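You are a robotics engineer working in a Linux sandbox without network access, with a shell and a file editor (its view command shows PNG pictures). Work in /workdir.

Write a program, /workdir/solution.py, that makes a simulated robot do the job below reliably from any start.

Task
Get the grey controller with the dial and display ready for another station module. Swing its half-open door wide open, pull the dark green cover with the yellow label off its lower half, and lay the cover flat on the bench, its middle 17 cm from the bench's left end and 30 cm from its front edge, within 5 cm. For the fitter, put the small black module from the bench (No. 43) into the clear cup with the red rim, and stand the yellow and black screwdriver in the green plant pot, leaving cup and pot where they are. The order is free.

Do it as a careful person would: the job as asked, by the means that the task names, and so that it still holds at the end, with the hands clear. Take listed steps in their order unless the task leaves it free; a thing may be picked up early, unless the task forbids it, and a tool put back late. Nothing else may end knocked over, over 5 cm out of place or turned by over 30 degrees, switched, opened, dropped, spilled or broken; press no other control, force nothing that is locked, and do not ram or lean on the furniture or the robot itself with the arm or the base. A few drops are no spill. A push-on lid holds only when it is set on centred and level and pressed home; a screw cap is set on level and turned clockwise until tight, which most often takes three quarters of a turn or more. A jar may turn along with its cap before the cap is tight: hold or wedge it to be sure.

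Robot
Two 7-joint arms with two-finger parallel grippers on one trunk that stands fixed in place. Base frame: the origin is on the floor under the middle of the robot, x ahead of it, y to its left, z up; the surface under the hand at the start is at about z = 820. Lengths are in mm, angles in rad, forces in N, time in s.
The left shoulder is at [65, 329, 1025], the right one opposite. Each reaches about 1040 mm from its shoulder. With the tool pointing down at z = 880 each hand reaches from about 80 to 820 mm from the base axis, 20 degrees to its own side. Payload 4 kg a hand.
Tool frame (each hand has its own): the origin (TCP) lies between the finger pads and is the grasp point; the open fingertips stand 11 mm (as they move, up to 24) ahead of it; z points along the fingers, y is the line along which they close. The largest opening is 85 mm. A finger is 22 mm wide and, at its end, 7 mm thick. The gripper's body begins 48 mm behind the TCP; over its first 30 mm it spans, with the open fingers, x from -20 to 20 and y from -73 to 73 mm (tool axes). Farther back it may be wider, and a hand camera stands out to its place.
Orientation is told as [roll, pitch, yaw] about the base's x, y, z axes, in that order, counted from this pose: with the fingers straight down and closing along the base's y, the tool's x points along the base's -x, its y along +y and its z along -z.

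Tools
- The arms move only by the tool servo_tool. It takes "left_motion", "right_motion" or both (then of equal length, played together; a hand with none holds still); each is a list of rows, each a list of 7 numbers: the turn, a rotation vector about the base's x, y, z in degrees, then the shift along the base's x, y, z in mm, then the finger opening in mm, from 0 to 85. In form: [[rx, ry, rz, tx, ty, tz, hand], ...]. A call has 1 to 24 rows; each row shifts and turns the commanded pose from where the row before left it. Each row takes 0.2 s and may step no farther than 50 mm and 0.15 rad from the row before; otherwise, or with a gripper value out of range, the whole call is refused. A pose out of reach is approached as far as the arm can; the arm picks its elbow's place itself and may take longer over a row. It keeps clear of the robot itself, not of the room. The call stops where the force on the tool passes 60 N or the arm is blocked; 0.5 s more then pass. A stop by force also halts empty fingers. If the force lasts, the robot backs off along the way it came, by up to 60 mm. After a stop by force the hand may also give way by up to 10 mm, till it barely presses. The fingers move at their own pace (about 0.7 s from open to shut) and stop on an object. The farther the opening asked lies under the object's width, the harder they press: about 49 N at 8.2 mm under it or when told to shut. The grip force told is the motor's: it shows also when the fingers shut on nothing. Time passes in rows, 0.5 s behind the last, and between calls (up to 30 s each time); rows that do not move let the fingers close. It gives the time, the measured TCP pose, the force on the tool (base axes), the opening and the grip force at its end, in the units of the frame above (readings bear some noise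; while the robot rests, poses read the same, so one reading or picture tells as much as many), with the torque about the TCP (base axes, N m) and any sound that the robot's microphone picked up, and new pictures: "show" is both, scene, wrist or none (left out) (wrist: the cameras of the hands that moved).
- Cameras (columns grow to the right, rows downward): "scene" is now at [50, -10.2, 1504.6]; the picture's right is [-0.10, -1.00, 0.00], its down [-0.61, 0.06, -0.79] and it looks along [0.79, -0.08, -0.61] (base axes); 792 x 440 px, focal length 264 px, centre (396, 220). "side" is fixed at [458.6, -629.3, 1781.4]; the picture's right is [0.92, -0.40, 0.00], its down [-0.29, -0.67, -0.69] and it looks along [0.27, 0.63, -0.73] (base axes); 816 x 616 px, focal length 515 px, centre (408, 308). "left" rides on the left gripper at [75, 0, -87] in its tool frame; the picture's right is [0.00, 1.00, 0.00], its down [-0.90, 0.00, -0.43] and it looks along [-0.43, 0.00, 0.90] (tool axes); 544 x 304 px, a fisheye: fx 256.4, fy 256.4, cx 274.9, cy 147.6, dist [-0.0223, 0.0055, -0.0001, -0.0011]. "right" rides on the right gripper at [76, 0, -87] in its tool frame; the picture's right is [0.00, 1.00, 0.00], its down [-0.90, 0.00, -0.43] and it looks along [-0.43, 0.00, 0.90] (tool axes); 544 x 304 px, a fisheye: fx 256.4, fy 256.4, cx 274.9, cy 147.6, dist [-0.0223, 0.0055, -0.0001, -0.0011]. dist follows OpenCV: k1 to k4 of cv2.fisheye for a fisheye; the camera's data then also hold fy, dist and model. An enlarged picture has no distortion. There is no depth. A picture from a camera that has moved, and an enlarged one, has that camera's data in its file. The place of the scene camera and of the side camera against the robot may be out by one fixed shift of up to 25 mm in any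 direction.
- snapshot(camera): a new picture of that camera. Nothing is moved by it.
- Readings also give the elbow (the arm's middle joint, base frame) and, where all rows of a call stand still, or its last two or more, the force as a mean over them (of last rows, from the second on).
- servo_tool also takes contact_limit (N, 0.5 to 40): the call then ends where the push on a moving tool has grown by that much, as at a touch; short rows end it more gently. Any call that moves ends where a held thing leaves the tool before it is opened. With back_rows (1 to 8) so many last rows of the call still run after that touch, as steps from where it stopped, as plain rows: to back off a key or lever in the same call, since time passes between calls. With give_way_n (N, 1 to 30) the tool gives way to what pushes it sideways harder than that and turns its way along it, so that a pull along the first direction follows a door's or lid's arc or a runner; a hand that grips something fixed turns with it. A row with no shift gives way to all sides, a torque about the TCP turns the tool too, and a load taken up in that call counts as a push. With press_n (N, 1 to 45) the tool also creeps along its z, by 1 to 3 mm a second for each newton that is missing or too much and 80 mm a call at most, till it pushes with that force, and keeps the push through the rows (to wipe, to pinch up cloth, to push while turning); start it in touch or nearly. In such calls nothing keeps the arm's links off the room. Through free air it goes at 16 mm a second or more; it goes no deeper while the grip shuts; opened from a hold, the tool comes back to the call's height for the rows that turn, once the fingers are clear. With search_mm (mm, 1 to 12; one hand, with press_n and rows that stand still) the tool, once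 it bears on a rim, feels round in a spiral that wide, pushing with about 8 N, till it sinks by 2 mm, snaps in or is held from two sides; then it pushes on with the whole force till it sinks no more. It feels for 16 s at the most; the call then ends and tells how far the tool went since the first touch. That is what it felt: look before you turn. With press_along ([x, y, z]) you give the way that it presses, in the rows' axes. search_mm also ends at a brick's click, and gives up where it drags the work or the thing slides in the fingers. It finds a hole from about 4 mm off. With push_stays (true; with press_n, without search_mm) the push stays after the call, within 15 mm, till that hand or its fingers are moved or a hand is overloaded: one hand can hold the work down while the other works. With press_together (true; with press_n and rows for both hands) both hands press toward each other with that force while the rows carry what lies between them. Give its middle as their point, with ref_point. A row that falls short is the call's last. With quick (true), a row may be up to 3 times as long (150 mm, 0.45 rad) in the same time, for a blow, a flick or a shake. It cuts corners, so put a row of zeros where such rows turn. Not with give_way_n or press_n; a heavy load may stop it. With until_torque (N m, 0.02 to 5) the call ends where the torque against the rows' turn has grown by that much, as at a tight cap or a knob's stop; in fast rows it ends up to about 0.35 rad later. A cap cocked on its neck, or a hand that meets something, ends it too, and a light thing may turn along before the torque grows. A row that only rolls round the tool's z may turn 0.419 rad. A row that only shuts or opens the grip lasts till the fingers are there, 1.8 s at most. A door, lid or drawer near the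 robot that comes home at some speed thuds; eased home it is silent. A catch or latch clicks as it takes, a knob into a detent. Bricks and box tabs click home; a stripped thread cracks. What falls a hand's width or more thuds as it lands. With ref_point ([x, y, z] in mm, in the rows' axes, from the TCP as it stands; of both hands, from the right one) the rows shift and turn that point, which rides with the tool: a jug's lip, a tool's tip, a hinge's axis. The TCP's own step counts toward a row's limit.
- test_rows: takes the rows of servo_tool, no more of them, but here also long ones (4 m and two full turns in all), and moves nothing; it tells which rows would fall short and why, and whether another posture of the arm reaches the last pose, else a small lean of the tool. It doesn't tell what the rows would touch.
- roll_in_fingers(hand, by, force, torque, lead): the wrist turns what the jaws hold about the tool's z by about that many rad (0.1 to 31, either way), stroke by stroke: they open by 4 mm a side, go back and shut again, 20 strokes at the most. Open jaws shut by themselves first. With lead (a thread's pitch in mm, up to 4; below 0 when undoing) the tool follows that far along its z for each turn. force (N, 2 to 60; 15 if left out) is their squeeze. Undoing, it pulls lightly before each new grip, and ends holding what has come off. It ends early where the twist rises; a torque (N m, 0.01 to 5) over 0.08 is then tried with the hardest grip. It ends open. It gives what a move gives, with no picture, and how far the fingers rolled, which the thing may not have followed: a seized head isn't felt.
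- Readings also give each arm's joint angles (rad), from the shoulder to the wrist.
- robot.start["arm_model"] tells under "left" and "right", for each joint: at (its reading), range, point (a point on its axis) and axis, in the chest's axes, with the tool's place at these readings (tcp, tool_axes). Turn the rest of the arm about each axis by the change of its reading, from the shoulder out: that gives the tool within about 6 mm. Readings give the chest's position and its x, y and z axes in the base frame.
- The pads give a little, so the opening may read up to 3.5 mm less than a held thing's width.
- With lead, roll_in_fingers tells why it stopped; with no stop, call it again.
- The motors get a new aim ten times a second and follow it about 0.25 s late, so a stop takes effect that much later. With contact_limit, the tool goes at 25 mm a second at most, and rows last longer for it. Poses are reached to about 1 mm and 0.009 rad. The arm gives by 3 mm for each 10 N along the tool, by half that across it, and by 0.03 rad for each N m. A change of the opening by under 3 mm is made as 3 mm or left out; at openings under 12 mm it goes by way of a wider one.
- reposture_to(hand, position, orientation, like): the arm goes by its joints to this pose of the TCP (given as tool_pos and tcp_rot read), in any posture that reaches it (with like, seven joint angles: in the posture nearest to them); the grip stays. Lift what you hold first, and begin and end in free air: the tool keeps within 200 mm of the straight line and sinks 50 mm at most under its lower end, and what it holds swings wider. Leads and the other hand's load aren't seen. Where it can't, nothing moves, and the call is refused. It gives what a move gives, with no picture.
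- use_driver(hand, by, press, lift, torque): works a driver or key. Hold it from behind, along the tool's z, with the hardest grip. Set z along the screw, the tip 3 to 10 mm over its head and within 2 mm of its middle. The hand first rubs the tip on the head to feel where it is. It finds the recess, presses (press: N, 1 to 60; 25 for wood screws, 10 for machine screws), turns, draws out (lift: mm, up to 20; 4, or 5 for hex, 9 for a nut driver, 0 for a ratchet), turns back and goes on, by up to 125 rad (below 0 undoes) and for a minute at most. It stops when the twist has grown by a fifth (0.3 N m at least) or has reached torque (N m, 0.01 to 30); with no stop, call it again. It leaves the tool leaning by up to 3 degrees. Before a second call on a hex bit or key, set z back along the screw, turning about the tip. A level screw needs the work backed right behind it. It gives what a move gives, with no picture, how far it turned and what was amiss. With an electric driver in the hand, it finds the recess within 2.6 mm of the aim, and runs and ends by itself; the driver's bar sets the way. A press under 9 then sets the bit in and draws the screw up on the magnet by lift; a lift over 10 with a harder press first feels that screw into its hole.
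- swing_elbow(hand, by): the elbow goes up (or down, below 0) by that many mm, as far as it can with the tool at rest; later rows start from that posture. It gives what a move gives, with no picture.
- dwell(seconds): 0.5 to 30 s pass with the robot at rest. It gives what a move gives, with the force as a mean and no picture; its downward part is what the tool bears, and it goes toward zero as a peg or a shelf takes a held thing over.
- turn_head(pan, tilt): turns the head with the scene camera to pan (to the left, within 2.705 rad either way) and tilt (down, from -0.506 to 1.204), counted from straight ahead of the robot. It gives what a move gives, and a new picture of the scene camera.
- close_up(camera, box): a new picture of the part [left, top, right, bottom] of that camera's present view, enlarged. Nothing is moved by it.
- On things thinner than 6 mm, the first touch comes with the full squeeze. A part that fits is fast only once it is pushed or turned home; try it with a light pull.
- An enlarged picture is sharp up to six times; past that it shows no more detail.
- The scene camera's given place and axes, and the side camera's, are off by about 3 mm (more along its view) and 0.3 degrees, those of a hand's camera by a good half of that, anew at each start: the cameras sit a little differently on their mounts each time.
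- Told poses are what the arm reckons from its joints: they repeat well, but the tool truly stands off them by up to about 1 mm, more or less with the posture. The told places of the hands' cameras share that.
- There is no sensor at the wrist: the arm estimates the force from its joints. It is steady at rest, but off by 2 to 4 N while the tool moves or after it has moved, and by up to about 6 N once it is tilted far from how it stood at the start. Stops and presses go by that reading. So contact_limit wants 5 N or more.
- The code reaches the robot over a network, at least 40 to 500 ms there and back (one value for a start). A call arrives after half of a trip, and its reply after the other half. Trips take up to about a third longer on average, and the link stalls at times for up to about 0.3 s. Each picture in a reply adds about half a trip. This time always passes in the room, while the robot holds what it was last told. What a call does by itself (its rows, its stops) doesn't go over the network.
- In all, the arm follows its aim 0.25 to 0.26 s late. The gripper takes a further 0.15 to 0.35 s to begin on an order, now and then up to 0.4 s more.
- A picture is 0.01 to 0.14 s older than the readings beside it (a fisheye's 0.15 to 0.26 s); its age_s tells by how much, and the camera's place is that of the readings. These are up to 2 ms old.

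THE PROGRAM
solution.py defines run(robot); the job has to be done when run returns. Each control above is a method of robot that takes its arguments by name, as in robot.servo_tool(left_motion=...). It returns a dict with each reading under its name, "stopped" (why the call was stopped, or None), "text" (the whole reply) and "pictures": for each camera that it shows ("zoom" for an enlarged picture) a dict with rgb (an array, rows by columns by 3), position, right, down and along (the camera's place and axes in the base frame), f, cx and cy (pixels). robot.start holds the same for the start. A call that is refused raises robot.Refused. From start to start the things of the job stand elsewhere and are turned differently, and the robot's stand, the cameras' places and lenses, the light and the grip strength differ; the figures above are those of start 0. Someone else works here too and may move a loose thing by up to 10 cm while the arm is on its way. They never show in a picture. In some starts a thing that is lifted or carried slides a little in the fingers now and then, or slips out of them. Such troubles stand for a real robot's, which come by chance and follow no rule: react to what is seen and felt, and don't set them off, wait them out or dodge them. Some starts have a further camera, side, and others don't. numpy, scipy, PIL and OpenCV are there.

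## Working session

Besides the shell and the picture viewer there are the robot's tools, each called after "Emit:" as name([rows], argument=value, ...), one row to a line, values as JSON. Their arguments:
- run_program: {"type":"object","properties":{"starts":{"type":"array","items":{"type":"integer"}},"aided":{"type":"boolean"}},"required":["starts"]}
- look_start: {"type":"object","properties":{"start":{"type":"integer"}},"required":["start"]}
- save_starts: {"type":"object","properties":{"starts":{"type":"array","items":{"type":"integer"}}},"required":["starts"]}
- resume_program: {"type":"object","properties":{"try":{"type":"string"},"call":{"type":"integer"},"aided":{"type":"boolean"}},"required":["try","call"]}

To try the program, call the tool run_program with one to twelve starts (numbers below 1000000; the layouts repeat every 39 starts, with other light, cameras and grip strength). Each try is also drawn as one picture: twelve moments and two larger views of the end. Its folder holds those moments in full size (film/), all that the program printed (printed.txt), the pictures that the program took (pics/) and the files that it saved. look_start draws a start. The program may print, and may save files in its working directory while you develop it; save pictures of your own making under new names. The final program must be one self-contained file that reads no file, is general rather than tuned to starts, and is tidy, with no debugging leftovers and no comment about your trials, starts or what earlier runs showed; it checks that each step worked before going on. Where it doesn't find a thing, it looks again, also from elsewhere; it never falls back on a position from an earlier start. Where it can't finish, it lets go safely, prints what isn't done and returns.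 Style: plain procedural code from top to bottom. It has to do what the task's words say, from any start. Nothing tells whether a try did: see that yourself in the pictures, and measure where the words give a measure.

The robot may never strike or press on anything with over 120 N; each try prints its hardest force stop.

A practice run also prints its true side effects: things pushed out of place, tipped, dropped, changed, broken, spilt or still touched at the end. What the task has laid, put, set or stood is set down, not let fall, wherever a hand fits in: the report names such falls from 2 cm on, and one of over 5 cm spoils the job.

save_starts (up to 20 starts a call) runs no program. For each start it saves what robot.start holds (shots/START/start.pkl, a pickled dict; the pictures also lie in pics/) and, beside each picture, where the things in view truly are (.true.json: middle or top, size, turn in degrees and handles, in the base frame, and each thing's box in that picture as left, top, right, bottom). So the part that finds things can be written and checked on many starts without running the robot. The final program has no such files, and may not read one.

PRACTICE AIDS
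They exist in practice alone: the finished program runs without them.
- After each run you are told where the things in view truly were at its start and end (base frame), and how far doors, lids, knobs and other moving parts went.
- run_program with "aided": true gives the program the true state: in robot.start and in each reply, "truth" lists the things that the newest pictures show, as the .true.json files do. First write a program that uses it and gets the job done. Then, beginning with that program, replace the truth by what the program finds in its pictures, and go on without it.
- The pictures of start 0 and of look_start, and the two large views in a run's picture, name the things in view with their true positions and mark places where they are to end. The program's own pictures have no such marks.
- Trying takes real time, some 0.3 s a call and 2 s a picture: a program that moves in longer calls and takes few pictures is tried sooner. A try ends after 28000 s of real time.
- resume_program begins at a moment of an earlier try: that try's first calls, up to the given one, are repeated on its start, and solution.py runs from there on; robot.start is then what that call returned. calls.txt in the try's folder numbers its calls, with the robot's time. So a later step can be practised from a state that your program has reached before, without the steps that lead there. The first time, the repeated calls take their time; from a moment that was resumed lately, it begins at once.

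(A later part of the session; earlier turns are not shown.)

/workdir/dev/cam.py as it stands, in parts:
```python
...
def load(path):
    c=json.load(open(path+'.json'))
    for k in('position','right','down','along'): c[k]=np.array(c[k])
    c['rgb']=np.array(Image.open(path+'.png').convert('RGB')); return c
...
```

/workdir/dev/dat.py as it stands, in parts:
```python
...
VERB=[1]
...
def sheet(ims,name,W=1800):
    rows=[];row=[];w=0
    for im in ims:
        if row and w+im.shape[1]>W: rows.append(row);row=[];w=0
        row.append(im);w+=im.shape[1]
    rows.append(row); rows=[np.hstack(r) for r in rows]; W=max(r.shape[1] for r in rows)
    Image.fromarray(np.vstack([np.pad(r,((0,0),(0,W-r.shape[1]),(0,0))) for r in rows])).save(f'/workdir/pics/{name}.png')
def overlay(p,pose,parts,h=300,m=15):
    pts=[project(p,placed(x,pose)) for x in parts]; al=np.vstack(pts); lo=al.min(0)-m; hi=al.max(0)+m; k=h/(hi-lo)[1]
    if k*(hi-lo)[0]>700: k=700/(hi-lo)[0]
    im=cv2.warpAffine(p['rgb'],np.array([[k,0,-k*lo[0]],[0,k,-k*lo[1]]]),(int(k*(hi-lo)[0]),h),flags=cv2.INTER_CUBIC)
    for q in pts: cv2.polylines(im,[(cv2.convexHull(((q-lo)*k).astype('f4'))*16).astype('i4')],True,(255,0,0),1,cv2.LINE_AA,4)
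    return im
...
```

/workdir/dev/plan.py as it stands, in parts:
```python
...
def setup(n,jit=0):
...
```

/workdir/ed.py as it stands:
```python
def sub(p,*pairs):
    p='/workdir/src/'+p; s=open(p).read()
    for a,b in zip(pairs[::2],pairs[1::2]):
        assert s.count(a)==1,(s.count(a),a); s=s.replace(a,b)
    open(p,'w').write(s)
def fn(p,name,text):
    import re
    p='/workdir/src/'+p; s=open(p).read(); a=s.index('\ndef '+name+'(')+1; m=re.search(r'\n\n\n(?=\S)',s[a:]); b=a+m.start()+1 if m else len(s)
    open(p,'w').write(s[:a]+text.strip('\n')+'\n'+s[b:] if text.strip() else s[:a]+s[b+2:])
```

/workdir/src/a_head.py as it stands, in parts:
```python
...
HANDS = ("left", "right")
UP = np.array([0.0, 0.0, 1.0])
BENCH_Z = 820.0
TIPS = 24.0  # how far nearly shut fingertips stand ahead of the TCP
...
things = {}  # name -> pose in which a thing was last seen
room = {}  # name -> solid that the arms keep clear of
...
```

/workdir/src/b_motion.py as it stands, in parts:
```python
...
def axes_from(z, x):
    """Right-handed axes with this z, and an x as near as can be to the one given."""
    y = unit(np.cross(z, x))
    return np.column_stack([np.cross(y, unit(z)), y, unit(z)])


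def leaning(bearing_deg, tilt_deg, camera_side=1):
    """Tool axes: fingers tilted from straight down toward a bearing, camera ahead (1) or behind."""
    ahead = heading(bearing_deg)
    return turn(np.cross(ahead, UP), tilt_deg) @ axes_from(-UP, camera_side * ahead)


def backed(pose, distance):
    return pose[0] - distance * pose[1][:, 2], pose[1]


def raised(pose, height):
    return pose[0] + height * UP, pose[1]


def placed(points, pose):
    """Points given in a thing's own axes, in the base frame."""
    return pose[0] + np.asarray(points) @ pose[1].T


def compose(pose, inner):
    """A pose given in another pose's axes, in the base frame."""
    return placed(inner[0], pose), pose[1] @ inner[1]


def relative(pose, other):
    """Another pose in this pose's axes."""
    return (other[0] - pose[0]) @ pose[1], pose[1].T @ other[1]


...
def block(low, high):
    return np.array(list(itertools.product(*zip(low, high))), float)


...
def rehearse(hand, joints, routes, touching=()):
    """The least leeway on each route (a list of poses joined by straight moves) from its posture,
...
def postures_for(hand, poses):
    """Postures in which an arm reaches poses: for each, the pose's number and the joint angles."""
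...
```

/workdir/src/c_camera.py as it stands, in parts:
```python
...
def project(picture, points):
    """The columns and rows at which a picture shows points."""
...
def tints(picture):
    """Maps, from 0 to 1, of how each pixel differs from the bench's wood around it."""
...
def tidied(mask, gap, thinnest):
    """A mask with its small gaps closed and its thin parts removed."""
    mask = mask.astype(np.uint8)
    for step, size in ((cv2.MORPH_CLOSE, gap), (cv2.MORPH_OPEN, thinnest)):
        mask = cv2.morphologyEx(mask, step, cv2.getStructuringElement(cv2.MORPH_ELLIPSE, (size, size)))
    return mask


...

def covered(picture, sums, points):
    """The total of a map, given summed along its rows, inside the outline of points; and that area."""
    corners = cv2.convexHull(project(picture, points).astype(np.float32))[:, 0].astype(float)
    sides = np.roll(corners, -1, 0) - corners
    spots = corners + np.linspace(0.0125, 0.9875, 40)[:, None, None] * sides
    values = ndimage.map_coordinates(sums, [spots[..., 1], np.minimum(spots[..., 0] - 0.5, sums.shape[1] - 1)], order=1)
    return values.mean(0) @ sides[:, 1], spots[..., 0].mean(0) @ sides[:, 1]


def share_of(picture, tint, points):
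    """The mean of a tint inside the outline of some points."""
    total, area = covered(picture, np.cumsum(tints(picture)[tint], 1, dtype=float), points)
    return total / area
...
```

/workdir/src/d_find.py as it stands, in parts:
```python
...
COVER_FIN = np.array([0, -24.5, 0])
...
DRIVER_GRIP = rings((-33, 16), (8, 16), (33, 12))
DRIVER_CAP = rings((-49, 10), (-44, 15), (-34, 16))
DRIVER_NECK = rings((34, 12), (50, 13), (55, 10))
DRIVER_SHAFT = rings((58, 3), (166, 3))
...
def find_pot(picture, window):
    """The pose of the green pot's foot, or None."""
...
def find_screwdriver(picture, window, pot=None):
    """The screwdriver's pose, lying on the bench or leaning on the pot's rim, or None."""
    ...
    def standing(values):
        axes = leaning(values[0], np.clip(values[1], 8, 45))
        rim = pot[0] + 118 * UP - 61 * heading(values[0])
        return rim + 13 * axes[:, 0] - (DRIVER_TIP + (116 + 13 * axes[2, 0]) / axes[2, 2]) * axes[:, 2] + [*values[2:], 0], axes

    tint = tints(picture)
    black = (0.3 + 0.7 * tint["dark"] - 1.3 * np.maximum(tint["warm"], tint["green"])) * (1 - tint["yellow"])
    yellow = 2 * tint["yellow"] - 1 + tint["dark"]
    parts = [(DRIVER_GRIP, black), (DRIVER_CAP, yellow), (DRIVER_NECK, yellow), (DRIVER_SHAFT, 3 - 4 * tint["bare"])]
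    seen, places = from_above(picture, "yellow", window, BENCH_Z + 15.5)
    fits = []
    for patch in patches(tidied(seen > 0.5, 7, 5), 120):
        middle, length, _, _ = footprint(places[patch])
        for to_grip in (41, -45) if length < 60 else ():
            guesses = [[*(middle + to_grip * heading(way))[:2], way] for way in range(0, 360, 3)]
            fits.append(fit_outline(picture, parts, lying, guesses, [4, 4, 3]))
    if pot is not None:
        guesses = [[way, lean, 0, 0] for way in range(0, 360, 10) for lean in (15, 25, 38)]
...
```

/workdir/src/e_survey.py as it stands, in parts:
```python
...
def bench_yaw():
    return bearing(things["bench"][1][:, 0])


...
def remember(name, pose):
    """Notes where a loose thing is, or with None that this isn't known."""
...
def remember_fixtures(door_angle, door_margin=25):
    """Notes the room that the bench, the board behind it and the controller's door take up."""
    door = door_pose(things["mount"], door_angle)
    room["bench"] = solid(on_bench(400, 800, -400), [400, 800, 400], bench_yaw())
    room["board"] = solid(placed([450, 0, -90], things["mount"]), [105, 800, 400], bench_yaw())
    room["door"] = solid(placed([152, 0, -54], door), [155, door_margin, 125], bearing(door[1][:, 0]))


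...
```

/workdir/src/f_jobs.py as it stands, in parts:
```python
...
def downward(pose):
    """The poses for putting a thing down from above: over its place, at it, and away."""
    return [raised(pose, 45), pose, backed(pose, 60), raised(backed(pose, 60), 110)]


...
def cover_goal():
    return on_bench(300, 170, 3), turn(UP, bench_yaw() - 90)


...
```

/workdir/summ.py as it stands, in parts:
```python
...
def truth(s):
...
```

```bash
cd /workdir && cat src/f_jobs.py
```

```text
# ---------------------------------------------------------------- taking and carrying
# A hold is the tool's pose when it takes a thing; a grasp is that pose in the thing's own axes.

def holding(hand):
    return state[hand] == 0 and reading(hand, "width") > 2 and reading(hand, "finger_force") > 10


def ease_to(hand, pose, distance, limit=8):
    """Goes to a pose, the last stretch slowly and only until a touch. Gives how far short it ended."""
    way = tool_pose(hand)[0] - pose[0]
    if np.linalg.norm(way) < distance + 5 or move(hand, [(pose[0] + distance * unit(way), pose[1])], 25):
        move(hand, [pose], 4, contact_limit=limit)
    return np.linalg.norm(tool_pose(hand)[0] - pose[0])


def let_go(hand, opening, away):
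    grip(hand, np.clip(reading(hand, "width") + 6, 12, opening))
    if opening > state[hand] + 3:
        grip(hand, opening)
    move(hand, away, 15)


def downward(pose):
    """The poses for putting a thing down from above: over its place, at it, and away."""
    return [raised(pose, 45), pose, backed(pose, 60), raised(backed(pose, 60), 110)]


def neighbours(name, points):
    """For each other loose thing, its top's height and how far points are from it, seen from above."""
    return [(shape[0][2] + shape[1][2], distance_to(shape, points * [1, 1, 0] + shape[0] * UP))
            for other, shape in room.items() if other in SHAPES and other != name]


def carry_route(name, grasp, start, goal):
    """Poses that take a held thing over a goal: low as far as the way is clear, then above what stands there."""
    load = np.vstack([(SHAPES[name] - grasp[0]) @ grasp[1], block([-20, -50, -70], [20, 50, 0])])
    halfway = Rotation.from_matrix([start[1], goal[1]]).mean().as_matrix()
    outline = np.vstack([scale * load @ axes.T for axes in (start[1], halfway, goal[1]) for scale in (1, 0.6)])
    places = np.linspace(start[0], goal[0], 25) * [1, 1, 0]
    clear, height = len(places) - 1, goal[0][2]
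    for top, distances in neighbours(name, places[:, None] + outline):
        blocked = distances.min(1) < 35
        if blocked.any():
            clear = min(clear, max(blocked.argmax() - 1, 0))
            height = max(height, top + 20 - outline[:, 2].min())
    return [(places[clear] + min(start[0][2], height) * UP, start[1]), (places[clear] + height * UP, start[1]),
            (places[-1] + height * UP, goal[1])]


def deliver(name, hand, grasp, endings, touching=(), watched=None):
    """Carries a thing to the start of the best of some endings. Gives that ending, or None."""
    options = [(cost, carry_route(name, grasp, tool_pose(hand), ending[0]) + ending) for cost, ending in endings]
    choice = holding(hand) and choose(options, touching, hand, watched)
    if choice and move(hand, choice[0][1][:4], 30) and holding(hand):
        return choice[0][1][3:]
    return None


def deliver_to(vessel, finder, name, hand, grasp, endings, touching=()):
    """Carries a thing over the cup or pot and looks whether that is still there. Gives the ending, or None."""
    for _ in range(3):
        before = things[vessel][0]
        ending = deliver(name, hand, grasp, endings(grasp), touching, before + 60 * UP)
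        if ending is None:
            break
        window = around(before, 200)
        seen = vessel == "cup" and finder(look(hand), window) or finder(head_close_up(before + 60 * UP, 150), window)
        if seen is None:
            break
        remember(vessel, seen)
        if np.linalg.norm(seen[0] - before) < 18:
            return [(place + seen[0] - before, axes) for place, axes in ending]
    return None


def onto_free_spot(name, grasp):
    """Yields costs and endings that lay a thing down as it lay before, where both hands reach it."""
    place, axes = things[name]
    middle = (SHAPES[name].min(0) + SHAPES[name].max(0)) / 2
    for spot in sorted(state["free spots"], key=lambda spot: np.hypot(spot[0] - 430, spot[1]))[:12:2]:
        for yaw in range(-135, 181, 45):
            turned = turn(UP, yaw) @ axes
            laid = np.array([*(spot - turned @ middle)[:2], place[2]]), turned
            yield np.hypot(spot[0] - 430, spot[1]) / 30 + abs(yaw) / 45, downward(compose(laid, grasp))


def approach(name, holds, endings, refind, touching=(), watched=None):
    """Brings an open hand before a thing and looks again, such that it can go on to one of the endings
    or else to where the other hand can take over. Gives the hand, the grasp and the lift, or None."""
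    def options(endings):
        for cost, hold, opening, lift in holds(things[name]):
            grasp = relative(things[name], hold)
            for more, ending in endings(grasp):
                way = carry_route(name, grasp, lift[-1], ending[0])
                yield cost + more, [backed(hold, 110), hold, *lift, *way, *ending], opening, lift

    touching = [name, *touching]
    there = reach(options(endings), touching, watched)
    if there is None and things[name][0][2] < BENCH_Z + 40:
        there = reach(options(lambda grasp: onto_free_spot(name, grasp)), [name])
    if there is None:
        return None
    (_, route, opening, lift), hand = there
    grasp = relative(things[name], route[1])
    grip(hand, opening)
    for _ in range(3):
        before, hold = things[name], compose(things[name], grasp)
        if not choose([(0, [backed(hold, 60), hold])], touching, hand) or not move(hand, [backed(hold, 60)], 20):
            break
        seen = refind(hand, before)
        if seen is None or not is_near(seen, before, 50, 25):
            break
        remember(name, seen)
        if is_near(seen, before, 10, 6):
            return hand, grasp, lift
    move(hand, [backed(tool_pose(hand), 70)], 20)
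    return None


def pick_up(name, hand, grasp, widths):
    """Takes a thing just off the bench. Tells whether the hand has it."""
    opening, hold = state[hand], compose(things[name], grasp)
    if move(hand, [backed(hold, 35)], 15) and ease_to(hand, hold, 35) < 5 and widths[0] < grip(hand, 0) < widths[1]:
        del room[name]
        if move(hand, [raised(hold, 35)], 12) and holding(hand):
            return True
    let_go(hand, opening, [backed(hold, 130)])
    return False


def put_aside(name, hand, grasp):
    """Sets a thing that is still in the hand back on the bench."""
    if holding(hand):
        back = downward(compose(things[name], grasp))
        ending = deliver(name, hand, grasp, [*onto_free_spot(name, grasp), (20, back)])
        if ending is None and holding(hand) and move(hand, carry_route(name, grasp, tool_pose(hand), back[0]), 20):
            ending = back
        if ending:
            ease_to(hand, raised(ending[1], -2), 45)
            let_go(hand, reading(hand, "width") + 20, ending[2:])


def is_in(name, vessel, radius):
    """Whether a thing and its vessel were found, the thing's middle near the vessel's axis."""
    return bool(things[name] and things[vessel]) and np.linalg.norm((room[name][0] - things[vessel][0])[:2]) < radius


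# ---------------------------------------------------------------- the door

def door_is_open():
    park()
    mount = things["mount"]
    state["door angle"] = angle = (
        state["door angle"] or find_door(head_close_up(placed(DOOR_HINGE + [-60, 50, 60], mount), 170), mount)
        or first_found(find_door(picture, mount) for _, picture in controller_views(mount)))
    note("door", angle)
    if angle is not None:
        remember_fixtures(angle)
    park()
    return angle is not None and angle > 150


def door_sweeps(first_angle):
    """Yields costs and routes on which shut fingertips push the door from inside, above its latch."""
    for roll, tilt, first, last in itertools.product((45, 90), (75, 90, 105), (10, 20, 30), (10, 30)):
        sweep = []
        for angle in np.linspace(first_angle, 161, 12):
            axes = leaning(bench_yaw() + np.interp(angle, [70, 160], [first, last]), tilt) @ turn(UP, roll)
            sweep.append(backed((placed([255, 12, -105], door_pose(things["mount"], angle)), axes), TIPS))
        yield (abs(tilt - 90) + last - first + 30) / 10 + (90 - roll) / 15, [backed(sweep[0], 110), *sweep, backed(sweep[-1], 100)]


def open_door():
    there = state["door angle"] and reach(door_sweeps(state["door angle"] - 17), ["door"])
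    if there:
        (_, route), hand = there
        grip(hand, 0)
        state["door angle"] = None
        if move(hand, route[1:-1], 12):
            remember_fixtures(160)
        move(hand, [backed(tool_pose(hand), 100)], 20)


# ---------------------------------------------------------------- the module

def module_is_in_cup():
    survey("module")
    return is_in("module", "cup", 30)


def module_holds(pose):
    """Yields costs, holds, openings and lifts: by the ridge if that is on top, else by the body."""
    axes = pose[1]
    for side, tilt in itertools.product((1, -1), (0, 10, -10, 20, -20, 30, -30)):
        if axes[2, 2] > 0.9:
            spot, opening = placed(MODULE_RIDGE + [0, 0, 1.5], pose), 22
            tool = axes_from(-axes[:, 2], side * axes[:, 1])
        else:
            spot, opening = np.array([*pose[0][:2], placed(MODULE, pose)[:, 2].max() - 12]), 55
            tool = axes_from(-UP, side * axes[:, 0 if abs(axes[2, 0]) < 0.5 else 2])
        hold = backed((spot, tool @ turn([0, 1, 0], tilt)), TIPS + 0.16 * abs(tilt))
        yield tilt ** 2 / 15, hold, opening, [raised(hold, 35)]


def into_cup(grasp):
    """Yields costs and endings that take the fingers as deep into the cup as they fit."""
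    mouth = things["cup"][0] + CUP_HEIGHT * UP
    outward = heading(bearing(mouth))
    for yaw, tilt in itertools.product(range(-180, 180, 30), (0, 7, 14)):
        tilted = turn(np.cross(outward, UP), tilt)
        axes = tilted @ leaning(yaw, 0)
        inside = mouth + (19 - 0.2 * tilt) * axes[:, 2] - 0.4 * tilt * outward, axes
        yield tilt ** 2 / 15, [backed((mouth, tilted @ axes), 100), backed(inside, 80), inside]


def refind_module(hand, pose):
    seen, fit = find_module(enlarge(hand, look(hand), placed(2.5 * MODULE, pose)), pose[0])
    return seen if fit > 0.1 else None


def put_module_in_cup():
    start = things["module"] and things["cup"] and approach("module", module_holds, into_cup, refind_module, ["cup"])
    if not start:
        return
    hand, grasp, _ = start
    if pick_up("module", hand, grasp, (2, 8) if state[hand] < 30 else (15, 42)):
        ending = deliver_to("cup", find_cup, "module", hand, grasp, into_cup, ["cup"])
        if ending and move(hand, ending[1:2], 15):
            if ease_to(hand, ending[2], 80, limit=6) < 15:
                let_go(hand, max(12, reading(hand, "width") + 6), [])
            move(hand, ending[1::-1], 12)
        put_aside("module", hand, grasp)


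# ---------------------------------------------------------------- the screwdriver

def screwdriver_is_in_pot():
    survey("screwdriver")
    return is_in("screwdriver", "pot", 65) and things["screwdriver"][1][2, 2] < -0.7


def screwdriver_holds(pose):
    """Yields costs, holds, openings and lifts for taking the lying screwdriver by its grip."""
    for side, tilt in itertools.product((1, -1), (0, 15, 30, -15, -30)):
        clear_of_bench = (14 - 11 * abs(np.sin(np.radians(tilt)))) / np.cos(np.radians(tilt))
        hold = backed((pose[0], leaning(bearing(pose[1][:, 2]), tilt, side)), TIPS - clear_of_bench)
        yield abs(tilt - 5) / 8, hold, 62, [raised(hold, 35)]


def into_pot(grasp):
    """Yields costs and endings that set the tip on the pot's floor, the handle leaning toward its rim."""
    for way, roll in itertools.product(range(0, 360, 30), (0, 90, 180, 270)):
        axes = leaning(way, 22) @ turn(UP, roll)
        tip = things["pot"][0] + 4 * heading(way) + 2 * UP
        inside = compose(backed((tip, axes), DRIVER_TIP), grasp)
        fingers = inside[1][:, 2]
        if fingers[0] > -0.6 and fingers[2] < 0.2:
            away = backed(inside, 75)
            yield 2 * (roll % 180 > 0) + 1 - fingers[0], [raised(inside, 145), inside, away, raised(away, 80)]


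def refind_screwdriver(hand, pose):
    return find_screwdriver(look(hand), around(pose[0], 100))


def stand_screwdriver_in_pot():
    start = things["screwdriver"] and things["pot"] and approach(
        "screwdriver", screwdriver_holds, into_pot, refind_screwdriver, watched=things["pot"][0] + 60 * UP)
    if not start:
        return
    hand, grasp, _ = start
    if pick_up("screwdriver", hand, grasp, (25, 40)):
        ending = deliver_to("pot", find_pot, "screwdriver", hand, grasp, into_pot)
        if ending:
            if ease_to(hand, raised(ending[1], -8), 55, limit=6) < 35:
                let_go(hand, 70, ending[2:])
            else:
                move(hand, ending[:1], 15)
        put_aside("screwdriver", hand, grasp)


# ---------------------------------------------------------------- the cover

def cover_goal():
    return on_bench(300, 170, 3), turn(UP, bench_yaw() - 90)


def cover_is_laid():
    park()
    mount = things["mount"]
    if find_cover(head_close_up(mount[0], 100), mount) is not None:
        survey()
        remember("cover", mount)
        return False
    survey("cover")
    return bool(things["cover"]) and np.linalg.norm(things["cover"][0] - cover_goal()[0]) < 40


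def cover_holds(pose):
    """Yields costs, holds, openings and lifts for taking the cover by its fin and bringing it level."""
    fin, axes = placed(COVER_FIN, pose), axes_from(-pose[1][:, 2], pose[1][:, 1])
    if pose[1][2, 2] < 0.5:
        hold = backed((fin, axes), TIPS + 1.5)
        for back in (150, 230, 310):
            level = backed(hold, back)[0] - 80 * UP, leaning(bench_yaw(), 0)
            yield back / 50, hold, 30, [backed(hold, 50), level]
    else:
        for roll, tilt in itertools.product((0, 180), (0, 20, -20, 35, -35)):
            hold = backed((fin, axes @ turn(UP, roll) @ turn([0, 1, 0], tilt)), TIPS + 1.5 + 0.2 * abs(tilt))
            yield roll / 30 + abs(tilt) / 5, hold, 40, [raised(hold, 35)]


def onto_goal(grasp):
    """Yields costs and endings that lay the cover at its goal, a little aside if that is clearer of things."""
    place, axes = cover_goal()
    for shift, yaw in itertools.product([np.zeros(3), *rings((0, 14), (0, 28))[::5]], range(-180, 180, 15)):
        laid = place + shift, turn(UP, yaw) @ axes
        gap = min((distances.min() for _, distances in neighbours("cover", placed(SHAPES["cover"], laid))), default=np.inf)
        if gap > 0:
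            askew = min(abs(yaw), 200 - abs(yaw))
            yield askew / 15 + np.linalg.norm(shift) / 2 + 2 * max(20 - gap, 0), downward(compose(laid, grasp))


def refind_cover(hand, pose):
    seen = find_cover(enlarge(hand, look(hand), placed(COVER * [0.8, 1.3, 1] + [30, 0, 0], pose)), pose)
    label_is_hidden = tool_pose(hand)[1][:, 0] @ pose[1][:, 1] < 0.95
    return seen or (pose if label_is_hidden else None)


def lay_cover():
    start = things["cover"] and approach("cover", cover_holds, onto_goal, refind_cover, ["board"])
    if not start:
        return
    hand, grasp, lift = start
    hold, outward = compose(things["cover"], grasp), things["cover"][1][:, 2]
    if move(hand, [backed(hold, 30)], 15) and ease_to(hand, backed(hold, -8), 40, limit=6) < 16:
        move(hand, [backed(tool_pose(hand), 1.5)], 5)
        hold = tool_pose(hand)
        if 2 < grip(hand, 0) < 9 and move(hand, [(hold[0] + 25 * outward, hold[1])], 5) and holding(hand):
            del room["cover"]
            things["cover"] = cover_goal()
            ending = move(hand, lift, 45) and deliver("cover", hand, grasp, onto_goal(grasp))
            if ending:
                ease_to(hand, raised(ending[1], -2), 50, limit=20)
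                let_go(hand, 30, ending[2:])
            put_aside("cover", hand, grasp)
            return
    let_go(hand, 30, [backed(hold, 110)])


# ---------------------------------------------------------------- the job

STEPS = {
    "swing the door wide open": (door_is_open, open_door),
    "put the module into the cup": (module_is_in_cup, put_module_in_cup),
    "stand the screwdriver in the pot": (screwdriver_is_in_pot, stand_screwdriver_in_pot),
    "lay the cover on the bench": (cover_is_laid, lay_cover),
}


def see_to(is_done, attempt):
    """Attempts a step until it is seen to be done, a few times at most. Tells whether it is."""
    for _ in range(4):
        if is_done():
            return True
        attempt()
    return is_done()


def run(robot):
    state.update({"robot": robot, "readings": dict(robot.start), "left": 85.0, "right": 85.0, "head shift": np.zeros(3)})
    undone = list(STEPS)
    if get_bearings():
        survey()
        for _ in range(2):  # the second round checks that later steps undid nothing
            undone = [step for step in STEPS if not see_to(*STEPS[step])]
    print("Not done: " + "; ".join(undone) if undone else "All done.")
```

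```bash
cd /workdir && cat dev/plan.py; cat dev/fake.py; cat dev/ts.py; cat dev/dat.py; cat ev.py; cat lg.sh; cat ed.py
```

```text
import sys,glob,time,pickle,numpy as np
sys.path.insert(0,'/workdir')
for f in sorted(glob.glob('/workdir/src/*.py')): exec(compile(open(f).read(),f,'exec'))
from summ import truth
np.set_printoptions(precision=1,suppress=True,linewidth=200)
LAST=[None]
def note(*a): LAST[0]=a
class Fake:
    class Refused(Exception): pass
    def __init__(s,n): s.start=pickle.load(open(f'/workdir/shots/{n}/start.pkl','rb')); s.r=dict(s.start); s.n=0; s.z=[]
    def reposture_to(s,hand,position,orientation,like):
        s.n+=1; s.z.append(position[2] if position else 0); s.r.update({hand+'_joint angles':like,hand+'_tool_pos':position,hand+'_tcp_rot':orientation}); return s.r
def setup(n,jit=0):
    R=Fake(n); T=truth(n); rg=np.random.default_rng(n+jit)
    state.clear(); room.clear(); things.clear()
    state.update({"robot": R, "readings": dict(R.start), "left": 85.0, "right": 85.0, "head shift": np.zeros(3)})
    piv=np.array(T['controller door']['pivot']); G=np.array([piv[0]-386,piv[1]-40,820.])
    room["trunk"] = solid([0, 0, 800], [0, 0, 800], radius=130)
    room["stand"] = solid([0, 0, 450], [140, 420, 450])
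    room["bench"] = solid([900, 0, 480], [750, 2000, 480])
    room["board"] = solid([1060, 0, 1000], [500, 2000, 1000])
    ok=all([take_posture(h,PARKED) for h in HANDS])
    things['bench']=(G+[-300,170,0],np.eye(3)); things['mount']=(G+[390,-150,403.5],axes_from(-heading(0),heading(-90)))
    remember_fixtures(80)
    def J(): return heading(rg.uniform(0,360))*100*bool(jit)
    c=lambda k:np.array(T[k]['centre'])+J()
    remember('cup',(c('catch cup')*[1,1,0]+820*UP,np.eye(3))); remember('pot',(c('plastic plant pot')*[1,1,0]+820*UP,np.eye(3)))
    remember('module',(c('station module'),turn(UP,T['station module']['yaw']+90+bool(jit)*rg.uniform(-30,30))@turn([0,1,0],-10)))
    y=T['flat screwdriver']['yaw']; p=c('flat screwdriver')-59*heading(y); p[0]=max(p[0],G[0]-280); p[1]=min(p[1],G[1]+150); remember('screwdriver',(p,axes_from(heading(y),UP)))
    state['free spots']=np.array([[430,0,820.]])
    return ok,G
TT=[time.time()]
def tr(label,options,touching):
    t=TT[0]; c=choose(options,touching,watched=things['pot'][0]+60*UP if label=='sd' else None); TT[0]=time.time(); R=state['robot']; R.n=0; R.z=[]
    if c is None: return f'{label} NONE {time.time()-t:.0f}s'
    b=LAST[0][2]; dt=time.time()-t; a=take_posture(c[1],c[2]); k=R.n; a2=take_posture(c[1],PARKED)
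    if not a2: R.reposture_to(c[1],0,0,PARKED); state['readings'].update(R.r)
    return f"{label} {b[0][0]} {b[1]:.0f}/{b[2]:.0f} n{k} {dt:.0f}s"+('' if a and a2 else ' NOWAY')
def opts(name,holds,ends):
    pose=things[name]
    return [(cost + more, [backed(hold, 110), hold, *lift, *carry_route(name,relative(pose,hold),lift[-1],ending[0]), *ending], opening, lift) for cost, hold, opening, lift in holds(pose) for more, ending in ends(relative(pose, hold))]
if __name__=='__main__':
  jit=int(sys.argv[1])
  for n in eval(sys.argv[2]):
    try: ok,G=setup(n,jit)
    except KeyError as e: print(n,'no truth',e); continue
    remember_fixtures(80,50); room["unseen"] = solid(on_bench(400, 800), [400, 800, 130], bench_yaw())
    lk=tr('look',[(abs(way - 30) / 10, [backed((placed([-40, 0, 0], things['mount']) + 40 * UP, leaning(way, 100)), 225)]) for way in (10, 20, 30,40,50)],[]); del room['unseen']; remember_fixtures(80)
    o=[lk,tr('door',door_sweeps(63),['door'])]; remember_fixtures(160)
    o.append(tr('mod',opts('module',module_holds,into_cup),['module','cup'])); del room['module']
    o.append(tr('sd',opts('screwdriver',screwdriver_holds,into_pot),['screwdriver'])); del room['screwdriver']
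    remember('cover',things['mount']); o.append(tr('cov',opts('cover',cover_holds,onto_goal),['cover','board']))
    print(n,'' if ok else 'NOPARK',G[:2],' | '.join(o),flush=True)
import pickle,sys,numpy as np
sys.path.insert(0,'/workdir')
from summ import truth
class Fake:
    class Refused(Exception): pass
    def __init__(s,n,ns):
        s.start=pickle.load(open(f'/workdir/shots/{n}/start.pkl','rb')); T=truth(n); T.pop('goal'); s.start['truth']=list(T.values()); s.r=dict(s.start); s.ns=ns
    def reposture_to(s,hand,position,orientation,like):
        q0=np.array(s.r[hand+'_joint angles']); P=s.ns['forward'](hand,np.linspace(q0,like,20))[0]
        print(hand,np.round(like,2),np.round(position),'stray',np.linalg.norm(P-np.linspace(P[0],P[-1],20),axis=1).max().round(),'sag',(min(P[0,2],P[-1,2])-P[:,2].min()).round())
        s.r.update({hand+'_joint angles':like,hand+'_tool_pos':position,hand+'_tcp_rot':orientation}); return s.r
from dat import *
from summ import truth
VERB[0]=0
for n in range(40):
    S=pickle.load(open(f'/workdir/shots/{n}/start.pkl','rb')); p=S['pictures']['scene']; T=truth(n)
    p={k:np.array(v) if isinstance(v,list) else v for k,v in p.items()}
    piv=np.array(T['controller door']['pivot']); G=np.array([piv[0]-386,piv[1]-40,820.]); W=(np.array([G[0]-300,-680]),np.array([870,G[1]+185]))
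    px=project(p,block([W[0][0]+30,-400,820],[800,G[1]+120,820])); lo=px.min(0).clip(0).astype(int); hi=px.max(0).astype(int)+20
    p=dict(p,rgb=cv2.resize(p['rgb'][lo[1]:hi[1],lo[0]:hi[0]],None,fx=2,fy=2),f=p['f']*2,cx=(p['cx']-lo[0])*2,cy=(p['cy']-lo[1])*2)
    pot=find_pot(p,W); sd=find_screwdriver(p,W,pot); t=T['flat screwdriver']
    e=None if sd is None else (np.linalg.norm(placed([0,0,59],sd)-t['centre']).round(),round((bearing(sd[1][:,2])-t['yaw']+180)%360-180))
    if e is None or e[0]>30 or abs(e[1])>4: print(n,e,project(S['pictures']['scene'],np.array(t['handles'][0])))
import pickle,sys,numpy as np
from PIL import Image
sys.path.insert(0,'/workdir')
import glob
for f in sorted(glob.glob('/workdir/src/*.py')): exec(compile(open(f).read(),f,'exec'))
np.set_printoptions(precision=1,suppress=True,linewidth=200)
D={s:pickle.load(open(f'/workdir/runs/008_start{s}/data.pkl','rb')) for s in (9,18,31)}
def onplane(p,uv,P,n):
    d=sight_line(p,uv); return p['position']+d*((P-p['position'])@n)/(d@n)
VERB=[1]
def note(*a):
    if VERB[0]: print('      .',*a)
def tview(p,h=400):
    t=tints(p); o=np.zeros(p['rgb'].shape,'f4')
    o+=t['warm'][...,None]*[90,70,50]; o+=t['dark'][...,None]*[0,0,255]; o+=t['green'][...,None]*[0,200,0]; o+=t['yellow'][...,None]*[200,200,0]; o+=t['red'][...,None]*[200,0,0]
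    im=np.hstack([p['rgb'],o.clip(0,255).astype('u1')]); return cv2.resize(im,(im.shape[1]*h//im.shape[0],h),interpolation=cv2.INTER_AREA)
def sheet(ims,name,W=1800):
    rows=[];row=[];w=0
    for im in ims:
        if row and w+im.shape[1]>W: rows.append(row);row=[];w=0
        row.append(im);w+=im.shape[1]
    rows.append(row); rows=[np.hstack(r) for r in rows]; W=max(r.shape[1] for r in rows)
    Image.fromarray(np.vstack([np.pad(r,((0,0),(0,W-r.shape[1]),(0,0))) for r in rows])).save(f'/workdir/pics/{name}.png')
def overlay(p,pose,parts,h=300,m=15):
    pts=[project(p,placed(x,pose)) for x in parts]; al=np.vstack(pts); lo=al.min(0)-m; hi=al.max(0)+m; k=h/(hi-lo)[1]
    if k*(hi-lo)[0]>700: k=700/(hi-lo)[0]
    im=cv2.warpAffine(p['rgb'],np.array([[k,0,-k*lo[0]],[0,k,-k*lo[1]]]),(int(k*(hi-lo)[0]),h),flags=cv2.INTER_CUBIC)
    for q in pts: cv2.polylines(im,[(cv2.convexHull(((q-lo)*k).astype('f4'))*16).astype('i4')],True,(255,0,0),1,cv2.LINE_AA,4)
    return im
import json,os
def pics(run):
    o={}
    for f in sorted(glob.glob(f'/workdir/runs/{run}/pics/*.png')):
        j=f[:-4]+'.json'; p=json.load(open(j)) if os.path.exists(j) else {}
        p={k:np.array(v) if isinstance(v,list) else v for k,v in p.items()}; p['rgb']=np.array(Image.open(f).convert('RGB')); o[os.path.basename(f)[:-4]]=p
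    return o
def thumbs(run,a=0,b=999,h=170,name='v1'):
    ims=[]
    for k,p in pics(run).items():
        if a<=int(k[:3])<=b:
            im=cv2.resize(p['rgb'],(p['rgb'].shape[1]*h//p['rgb'].shape[0],h),interpolation=cv2.INTER_AREA); cv2.putText(im,k,(3,14),0,.5,(255,0,0),1); ims.append(im)
    sheet(ims,name,1600)
import sys,re,glob
for d in sorted(sum([glob.glob(f'/workdir/runs/{a}') for a in sys.argv[1:]],[])):
    L=open(d+'/printed.txt').read().split('\n'); seq=[]; ev=[]; n=0; err={}
    for l in L:
        m=re.match(r'  \[(\d+)\]',l)
        if m: n=int(m[1])
        m=re.match(r'== (open_door|put_mod|stand_s|lay_c)\w*$',l)
        if m: seq.append({'o':'D','p':'M','s':'S','l':'C'}[m[1][0]]+str(n))
        if 'held thing' in l or 'thud' in l: ev.append(f"{n}:{'left' if 'held' in l else ''}{'thud' if 'thud' in l else ''}")
        elif 'stopped' in l and 'as much as' not in l: ev.append(f'{n}:'+l[l.index('stopped'):][:90])
        if '!!' in l: ev.append(f'{n}:refused')
        if re.search(r'choose \d+ None',l): ev.append(f'{n}:noplan')
        m=re.search(r'dq (\S+)',l)
        if m and float(m[1])>.3: ev.append(f'{n}:dq{m[1]}')
        m=re.search(r' F\[(.*?)\]',l)
        if m and max(abs(float(x)) for x in m[1].split(','))>22: ev.append(f'{n}:F{m[1]}')
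        m=re.search(r'SEEN (\w+).*ERR \[(.*)\]',l)
        if m: err[m[1][:3]]=max(err.get(m[1][:3],0),round(max(abs(float(x)) for x in m[2].split())))
    end=[l for l in L if l.startswith(('All done','Not done','Traceback')) or 'Error' in l]
    print(d.split('/')[-1],' '.join(seq),f'n={n}',end,' '.join(f'{k}{v}' for k,v in err.items()),'|',' '.join(ev))
#!/bin/bash
# lg.sh RUN from to
sed -e 's/: the force on the tool changed.*got/ TOUCH/' -e 's/array(//g' -e 's/, */,/g' -e 's/  */ /g' -e 's/ g0\.[0-9]//' /workdir/runs/$1/printed.txt | grep -v -e turn_head -e '^ \. cup' -e '^ \. pot' | awk -v a="${2:-0}" -v b="${3:-9999}" '{ if (match($0,/^ \[[0-9]+\]/)) n=substr($0,3,RLENGTH-3)+0; if (n>=a && n<=b) print substr($0,1,230) }'
def sub(p,*pairs):
    p='/workdir/src/'+p; s=open(p).read()
    for a,b in zip(pairs[::2],pairs[1::2]):
        assert s.count(a)==1,(s.count(a),a); s=s.replace(a,b)
    open(p,'w').write(s)
def fn(p,name,text):
    import re
    p='/workdir/src/'+p; s=open(p).read(); a=s.index('\ndef '+name+'(')+1; m=re.search(r'\n\n\n(?=\S)',s[a:]); b=a+m.start()+1 if m else len(s)
    open(p,'w').write(s[:a]+text.strip('\n')+'\n'+s[b:] if text.strip() else s[:a]+s[b+2:])
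```

```bash
cd /workdir && cat > dev/pc.py <<'E'
import sys; sys.argv=['x']
exec(open('/workdir/dev/plan.py').read().split("if __name__")[0])
seen=set()
for n in range(39):
    try: ok,G=setup(n,0)
    except KeyError: continue
    if tuple(G.round()) in seen: continue
    seen.add(tuple(G.round()))
    remember_fixtures(160); del room['module'],room['screwdriver']; remember('cover',things['mount'])
    pose=things['mount']; fin, axes = placed(COVER_FIN, pose), axes_from(-pose[1][:, 2], pose[1][:, 1]); hold = backed((fin, axes), TIPS + 1.5); grasp=relative(pose,hold)
    end=downward(compose(cover_goal(),grasp))
    out=[]
    for hand in HANDS:
        _,P=postures_for(hand,[backed(hold,110)])
        if not len(P): out.append(hand+' none'); continue
        res=[]
        for back,z in itertools.product((50,140),(140,230)):
            r=[backed(hold,110),hold,backed(hold,back),raised(end[1],z),*end]
            g,_=rehearse(hand,P,[r]*len(P),['cover','board']); res.append(round(g.max()))
        out.append(f'{hand} {res}')
    print(n,G,out)
E
OMP_NUM_THREADS=1 python3 -W ignore dev/pc.py
```

```text
0 [590.  20. 820.] ['left [-1, -1, -1, -1]', 'right [35, 28, 35, 24]']
1 [490.  70. 820.] ['left [25, 25, 25, 25]', 'right [25, 25, 25, 25]']
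2 [490. 120. 820.] ['left [36, 36, 36, 36]', 'right [35, 35, 35, 35]']
3 [540. 170. 820.] ['left [34, 34, 34, 34]', 'right [-8, -1, -8, -1]']
4 [540. 120. 820.] ['left [35, 35, 35, 35]', 'right [35, -42, 35, -40]']
6 [490. 170. 820.] ['left [36, 36, 36, 36]', 'right [30, -1, 30, -1]']
18 [540. 270. 820.] ['left [36, 36, 36, 36]', 'right [-15, -1, -1, -1]']
25 [590. 220. 820.] ['left [35, 35, 35, 35]', 'right [-8, -8, -8, -8]']
29 [490. 220. 820.] ['left [36, 36, 36, 36]', 'right [-40, -23, -23, -1]']
35 [590. 120. 820.] ['left [35, 35, 35, 35]', 'right [-10, -3, -9, -1]']
```

```bash
cd /workdir && python3 - <<'E'
from ed import *
sub('f_jobs.py','''        for back in (150, 230, 310):
            level = backed(hold, back)[0] - 80 * UP, leaning(bench_yaw(), 0)
            yield back / 50, hold, 30, [backed(hold, 50), level]
''','''        for height in (230, 200):
            yield (230 - height) / 5, hold, 30, [backed(hold, 50), raised(compose(cover_goal(), relative(pose, hold)), height)]
''')
E
(OMP_NUM_THREADS=1 python3 -W ignore dev/plan.py 0 "range(0,39,2)" > /tmp/p1.txt &  OMP_NUM_THREADS=1 python3 -W ignore dev/plan.py 0 "range(1,39,2)" > /tmp/p2.txt; wait); cat /tmp/p1.txt /tmp/p2.txt | sort -n | sed -e 's/look.*| mod/mod/' | cut -c1-120
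```

```text
0  [590.  20.] mod r 0/7 n2 2s | sd r 1/10 n3 2s | cov r 0/12 n2 3s
1  [490.  70.] mod l 0/7 n2 3s | sd l 2/12 n3 2s | cov r 1/16 n2 3s
2  [490. 120.] mod l 0/7 n2 3s | sd r 2/14 n2 2s | cov r 0/21 n3 4s
3  [540. 170.] mod l 0/7 n2 2s | sd r 1/13 n2 2s | cov l 0/9 n2 2s
4  [540. 120.] mod r 3/11 n2 2s | sd r 3/16 n3 3s | cov l 0/9 n2 3s
5  [490. 120.] mod l 0/7 n2 3s | sd r 1/11 n2 2s | cov r 1/22 n2 3s
6  [490. 170.] mod r 0/7 n2 3s | sd r 2/11 n2 2s | cov l 0/21 n2 4s
7  [490. 120.] mod l 0/7 n2 3s | sd r 1/10 n3 3s | cov r 0/21 n3 4s
8  [490. 120.] mod l 0/7 n2 3s | sd r 2/14 n3 3s | cov r 0/21 n3 3s
9  [540. 170.] mod r 7/14 n2 3s | sd r 1/11 n2 3s | cov l 0/9 n2 3s
10  [490. 120.] mod l 3/10 n2 3s | sd r 2/13 n2 2s | cov r 0/21 n2 4s
11  [490. 120.] mod l 0/7 n2 3s | sd l 1/10 n2 2s | cov r 0/21 n2 4s
12  [490. 120.] mod r 0/7 n2 3s | sd l 4/18 n2 4s | cov r 0/21 n2 4s
13  [540. 170.] mod r 10/18 n2 4s | sd r 2/10 n2 3s | cov l 0/9 n2 3s
14  [540. 170.] mod l 0/7 n2 3s | sd r 2/13 n2 2s | cov l 0/9 n2 3s
15  [490.  70.] mod r 0/7 n2 3s | sd l 3/18 n2 4s | cov r 0/10 n2 3s
16  [490. 120.] mod r 0/8 n2 3s | sd l 2/13 n3 2s | cov r 0/21 n2 4s
17  [490. 170.] mod l 3/11 n2 3s | sd r 1/12 n2 2s | cov l 0/21 n3 3s
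18  [540. 270.] mod l 3/10 n2 2s | sd r 3/26 n3 4s | cov l 0/9 n2 3s
19  [490. 120.] mod r 3/10 n3 2s | sd r 4/13 n3 4s | cov r 0/21 n2 4s
20  [490. 120.] mod l 0/7 n2 3s | sd r 2/19 n2 4s | cov r 0/21 n2 3s
21  [490.  70.] mod r 0/7 n2 3s | sd r 2/15 n2 3s | cov r 0/10 n2 3s
22  [490. 120.] mod r 0/7 n2 3s | sd r 3/21 n2 4s | cov r 0/21 n2 4s
23  [490.  70.] mod r 0/7 n2 3s | sd r 4/14 n2 3s | cov r 0/10 n2 3s
24  [540. 170.] mod r 10/20 n2 4s | sd r 1/9 n2 2s | cov l 0/9 n2 3s
25  [590. 220.] mod l 0/7 n2 2s | sd r 1/9 n2 3s | cov l 0/9 n2 3s
26  [490. 120.] mod l 0/7 n2 3s | sd r 2/13 n2 2s | cov r 0/21 n2 4s
27  [540. 170.] mod r 20/29 n2 4s | sd r 3/17 n2 4s | cov l 0/9 n3 3s
28  [490. 120.] mod r 0/7 n2 3s | sd r 1/11 n2 3s | cov r 0/21 n2 4s
29  [490. 220.] mod l 0/7 n2 2s | sd r 2/12 n3 2s | cov l 0/9 n2 3s
30  [490. 170.] mod r 0/7 n2 3s | sd r 4/16 n3 4s | cov l 0/21 n2 4s
31  [540. 170.] mod l 13/32 n2 6s | sd r 2/15 n2 3s | cov l 0/9 n3 3s
32  [540. 120.] mod r 0/7 n2 3s | sd r 1/9 n3 2s | cov l 0/9 n3 3s
33  [490.  70.] mod r 0/7 n2 3s | sd r 2/14 n2 2s | cov r 0/10 n2 4s
34  [490. 120.] mod r 0/7 n2 3s | sd r 1/10 n2 3s | cov r 0/21 n3 4s
35  [590. 120.] mod l 3/10 n2 3s | sd r 2/10 n3 2s | cov l 0/10 n3 3s
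36  [490. 170.] mod l 0/7 n2 3s | sd r 1/10 n3 2s | cov l 0/21 n3 4s
37  [540. 170.] mod l 0/7 n2 3s | sd r 2/10 n2 3s | cov l 0/9 n2 3s
38  [490. 170.] mod l 0/7 n2 3s | sd l 2/11 n3 2s | cov l 0/21 n3 4s
```

```bash
cd /workdir && cat > dev/ts2.py <<'E'
from dat import *
from summ import truth
VERB[0]=1
ims=[]
for n in (1,6,12,17):
    S=pickle.load(open(f'/workdir/shots/{n}/start.pkl','rb')); p=S['pictures']['scene']; T=truth(n)
    p={k:np.array(v) if isinstance(v,list) else v for k,v in p.items()}
    piv=np.array(T['controller door']['pivot']); G=np.array([piv[0]-386,piv[1]-40,820.]); W=(np.array([G[0]-300,-680]),np.array([870,G[1]+185]))
    px=project(p,block([W[0][0]+30,-400,820],[800,G[1]+120,820])); lo=px.min(0).clip(0).astype(int); hi=px.max(0).astype(int)+20
    p=dict(p,rgb=cv2.resize(p['rgb'][lo[1]:hi[1],lo[0]:hi[0]],None,fx=2,fy=2),f=p['f']*2,cx=(p['cx']-lo[0])*2,cy=(p['cy']-lo[1])*2)
    pot=find_pot(p,W); sd=find_screwdriver(p,W,pot); t=T['flat screwdriver']; print(n,t['centre'],t['yaw'],G)
    ims.append(overlay(p,sd,[DRIVER_GRIP,DRIVER_CAP,DRIVER_NECK,DRIVER_SHAFT],300,60))
    ims.append(overlay(dict(p,rgb=np.dstack([tints(p)['bare'].astype('u1')*255]*3)),sd,[DRIVER_GRIP,DRIVER_CAP,DRIVER_NECK,DRIVER_SHAFT],300,60))
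sheet(ims,'v1',1700)
E
cd dev && python3 -W ignore ts2.py; ls ../runs/010_start3 | head -30; ls ../runs/010_start3/pics | head -50
```

```text
      . pot [0.8]
      . driver [ 268.8 -124.9  835.5] [0.6 0.6 0.8 3.3] [0.8 0.8]
1 [306.0, -97.0, 835.0] 21.0 [490.  70. 820.]
      . pot [0.8]
      . driver [238.4 157.7 835.5] [0.6 0.6 0.7 1.7] [0.8 0.9]
6 [295.0, 174.0, 835.0] 37.0 [490. 170. 820.]
      . pot [0.8]
      . driver [237.6  28.2 835.5] [0.6 0.4 0.8 1.3] [0.7 0.9]
12 [287.0, 51.0, 835.0] 11.0 [490. 120. 820.]
      . pot [0.8]
      . driver [244.8  25.1 835.5] [0.6 0.4 0.7 4.7] [0.7 0.8]
17 [281.0, 42.0, 835.0] 48.0 [490. 170. 820.]
calls.txt
film
film.png
pics
printed.txt
solution.py
000_left.json
000_left.png
000_right.json
000_right.png
000_scene.json
000_scene.png
000_side.json
000_side.png
007_scene.json
007_scene.png
008_scene.json
008_scene.png
009_zoom.json
009_zoom.png
010_zoom.json
010_zoom.png
020_left.json
020_left.png
021_zoom.json
021_zoom.png
027_scene.json
027_scene.png
028_scene.json
028_scene.png
029_zoom.json
029_zoom.png
044_scene.json
044_scene.png
045_zoom.json
045_zoom.png
046_scene.json
046_scene.png
047_zoom.json
047_zoom.png
048_zoom.json
048_zoom.png
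053_left.json
053_left.png
054_zoom.json
054_zoom.png
065_left.json
065_left.png
066_scene.json
066_scene.png
067_zoom.json
067_zoom.png
077_scene.json
077_scene.png
078_zoom.json
078_zoom.png
```

View /workdir/pics/v1.png

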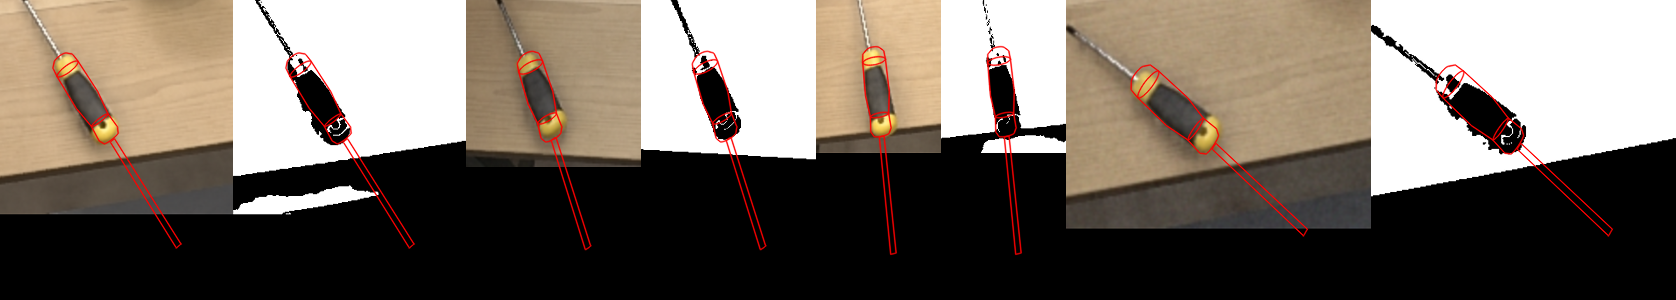

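```bash
cd /workdir && python3 - <<'E'
from ed import *
fn('c_camera.py','covered','''
def covered(picture, sums, points):
    """The total of a map, given summed along its rows, inside the outline of points; and that area."""
    corners = cv2.convexHull(project(picture, points).astype(np.float32))[:, 0].astype(float)
    top = corners[:, 1].argmin()
    corners = np.vstack([corners[top:], corners[:top + 1]])
    bottom, height = corners[:, 1].argmax(), np.ptp(corners[:, 1])
    rows = corners[0, 1] + height * np.linspace(0.005, 0.995, 100)
    ends = np.array([np.interp(rows, *side.T[::-1]) for side in (corners[:bottom + 1], corners[bottom:][::-1])])
    values = ndimage.map_coordinates(sums, [[rows, rows], ends - 0.5], order=1, mode="nearest")
    return height * np.mean(values[0] - values[1]), height * np.mean(ends[0] - ends[1])
''')
sub('d_find.py','''    parts = [(DRIVER_GRIP, black), (DRIVER_CAP, yellow), (DRIVER_NECK, yellow), (DRIVER_SHAFT, 3 - 4 * tint["bare"])]
''','''    shaft_width = 3 + int(12 * picture["f"] / (picture["position"][2] - BENCH_Z))
    thin = 3.0 * tidied(tint["bare"], shaft_width, 1) - 4 * tint["bare"]
    parts = [(DRIVER_GRIP, black), (DRIVER_CAP, yellow), (DRIVER_NECK, yellow), (DRIVER_SHAFT, thin)]
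''')
E
cd dev && (OMP_NUM_THREADS=1 python3 -W ignore ts.py > /tmp/a.txt & OMP_NUM_THREADS=1 python3 -W ignore tp.py > /tmp/b.txt 2>&1; wait); cat /tmp/a.txt; grep -v '^      \.' /tmp/b.txt | cut -c1-200 | head -70
```

```text
13 (np.float64(102.0), -175) [408.9 404. ]
15 (np.float64(119.0), -175) [359.1 402. ]
===== 9
bench [15.18 -1.89  0.  ] -0.20000000000007034
guess [array([23.35,  1.05, -5.86])]
cover [11.65  2.23 -2.08] [ 1.67 -1.42  2.26]
bench [ 6.18 -2.86  0.  ] -0.20000000000007034 door 80.0 157.5 158.0
cup bench (array([ 4., -3.]), None)
cup benchL (array([ 4., -3.]), None)
cup cup (array([ 2., -3.]), None)
pot benchR (array([ 3. , -2.3]), None)
sd benchL (array([ 5.1, -1.1]), np.float64(0.0))
sd sd (array([ 3.2, -1.3]), np.float64(-0.3))
mods [array([-291. ,   61.5]), array([-1.87, -3.41])]
mod benchL (array([ 5.5, -2.8]), np.float64(-0.7))
mod z station module (array([ 5.1, -3. ]), np.float64(-0.3))
mod mod (array([ 0.2, -1.5]), np.float64(0.9))
mod modz (array([ 0.2, -1.2]), np.float64(1.2))
4.5093231201171875
===== 18
bench [-5.59 16.82  0.  ] 0.19999999999992824
guess [array([-6.78, 19.51, -0.09]), array([-504.46, -590.17, -169.29])]
cover [-7.77 20.29  0.82] [-3.73 -1.66  5.28]
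bench [ 0.47 -2.16  0.  ] 0.19999999999992824 door 80.5 159.0 159.5
cup bench (array([-14., 568.]), None)
cup benchL (array([-13., 568.]), None)
cup cup (array([-16., 573.]), None)
pot benchR (array([ 4.3, -5.2]), None)
sd benchL (array([ 1.6, -1.4]), np.float64(0.4))
sd sd (array([-1.5, -0.5]), np.float64(-0.3))
mods [array([-254.74,  139.82]), array([-1.96, -1.72])]
mod benchL (array([ 4.5, -0.9]), np.float64(0.1))
mod z station module (array([ 3.8, -1. ]), np.float64(0.5))
mod mod (array([2.1, 2.7]), np.float64(0.0))
mod modz (array([1.9, 3.2]), np.float64(0.1))
3.6059746742248535
===== 31
bench [11.47 13.25  0.  ] -0.4000000000000696
guess [array([30.2 , 14.02, -8.13])]
cover [ 6.65 15.05 -0.79] [-0.18  0.97 -0.83]
bench [ 4.37 -0.7   0.  ] -0.4000000000000696 door 80.5 157.0 158.0
cup bench (array([-2., -2.]), None)
cup benchL (array([-2., -2.]), None)
cup cup (array([3., 0.]), None)
pot benchR (array([-0.6, -1. ]), None)
sd benchL (array([-1.9,  2.2]), np.float64(0.3))
sd sd (array([-1.2, -1.6]), np.float64(-0.5))
mods [array([-332.66, -409.36]), array([-6.15, -2.61])]
mod benchL (array([ 1.1, -1.8]), np.float64(-0.4))
mod z station module (array([ 0.6, -2. ]), np.float64(-0.3))
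mod mod (array([ 1. , -0.6]), np.float64(0.9))
mod modz (array([ 0.9, -0.1]), np.float64(0.4))
3.621694326400757
```

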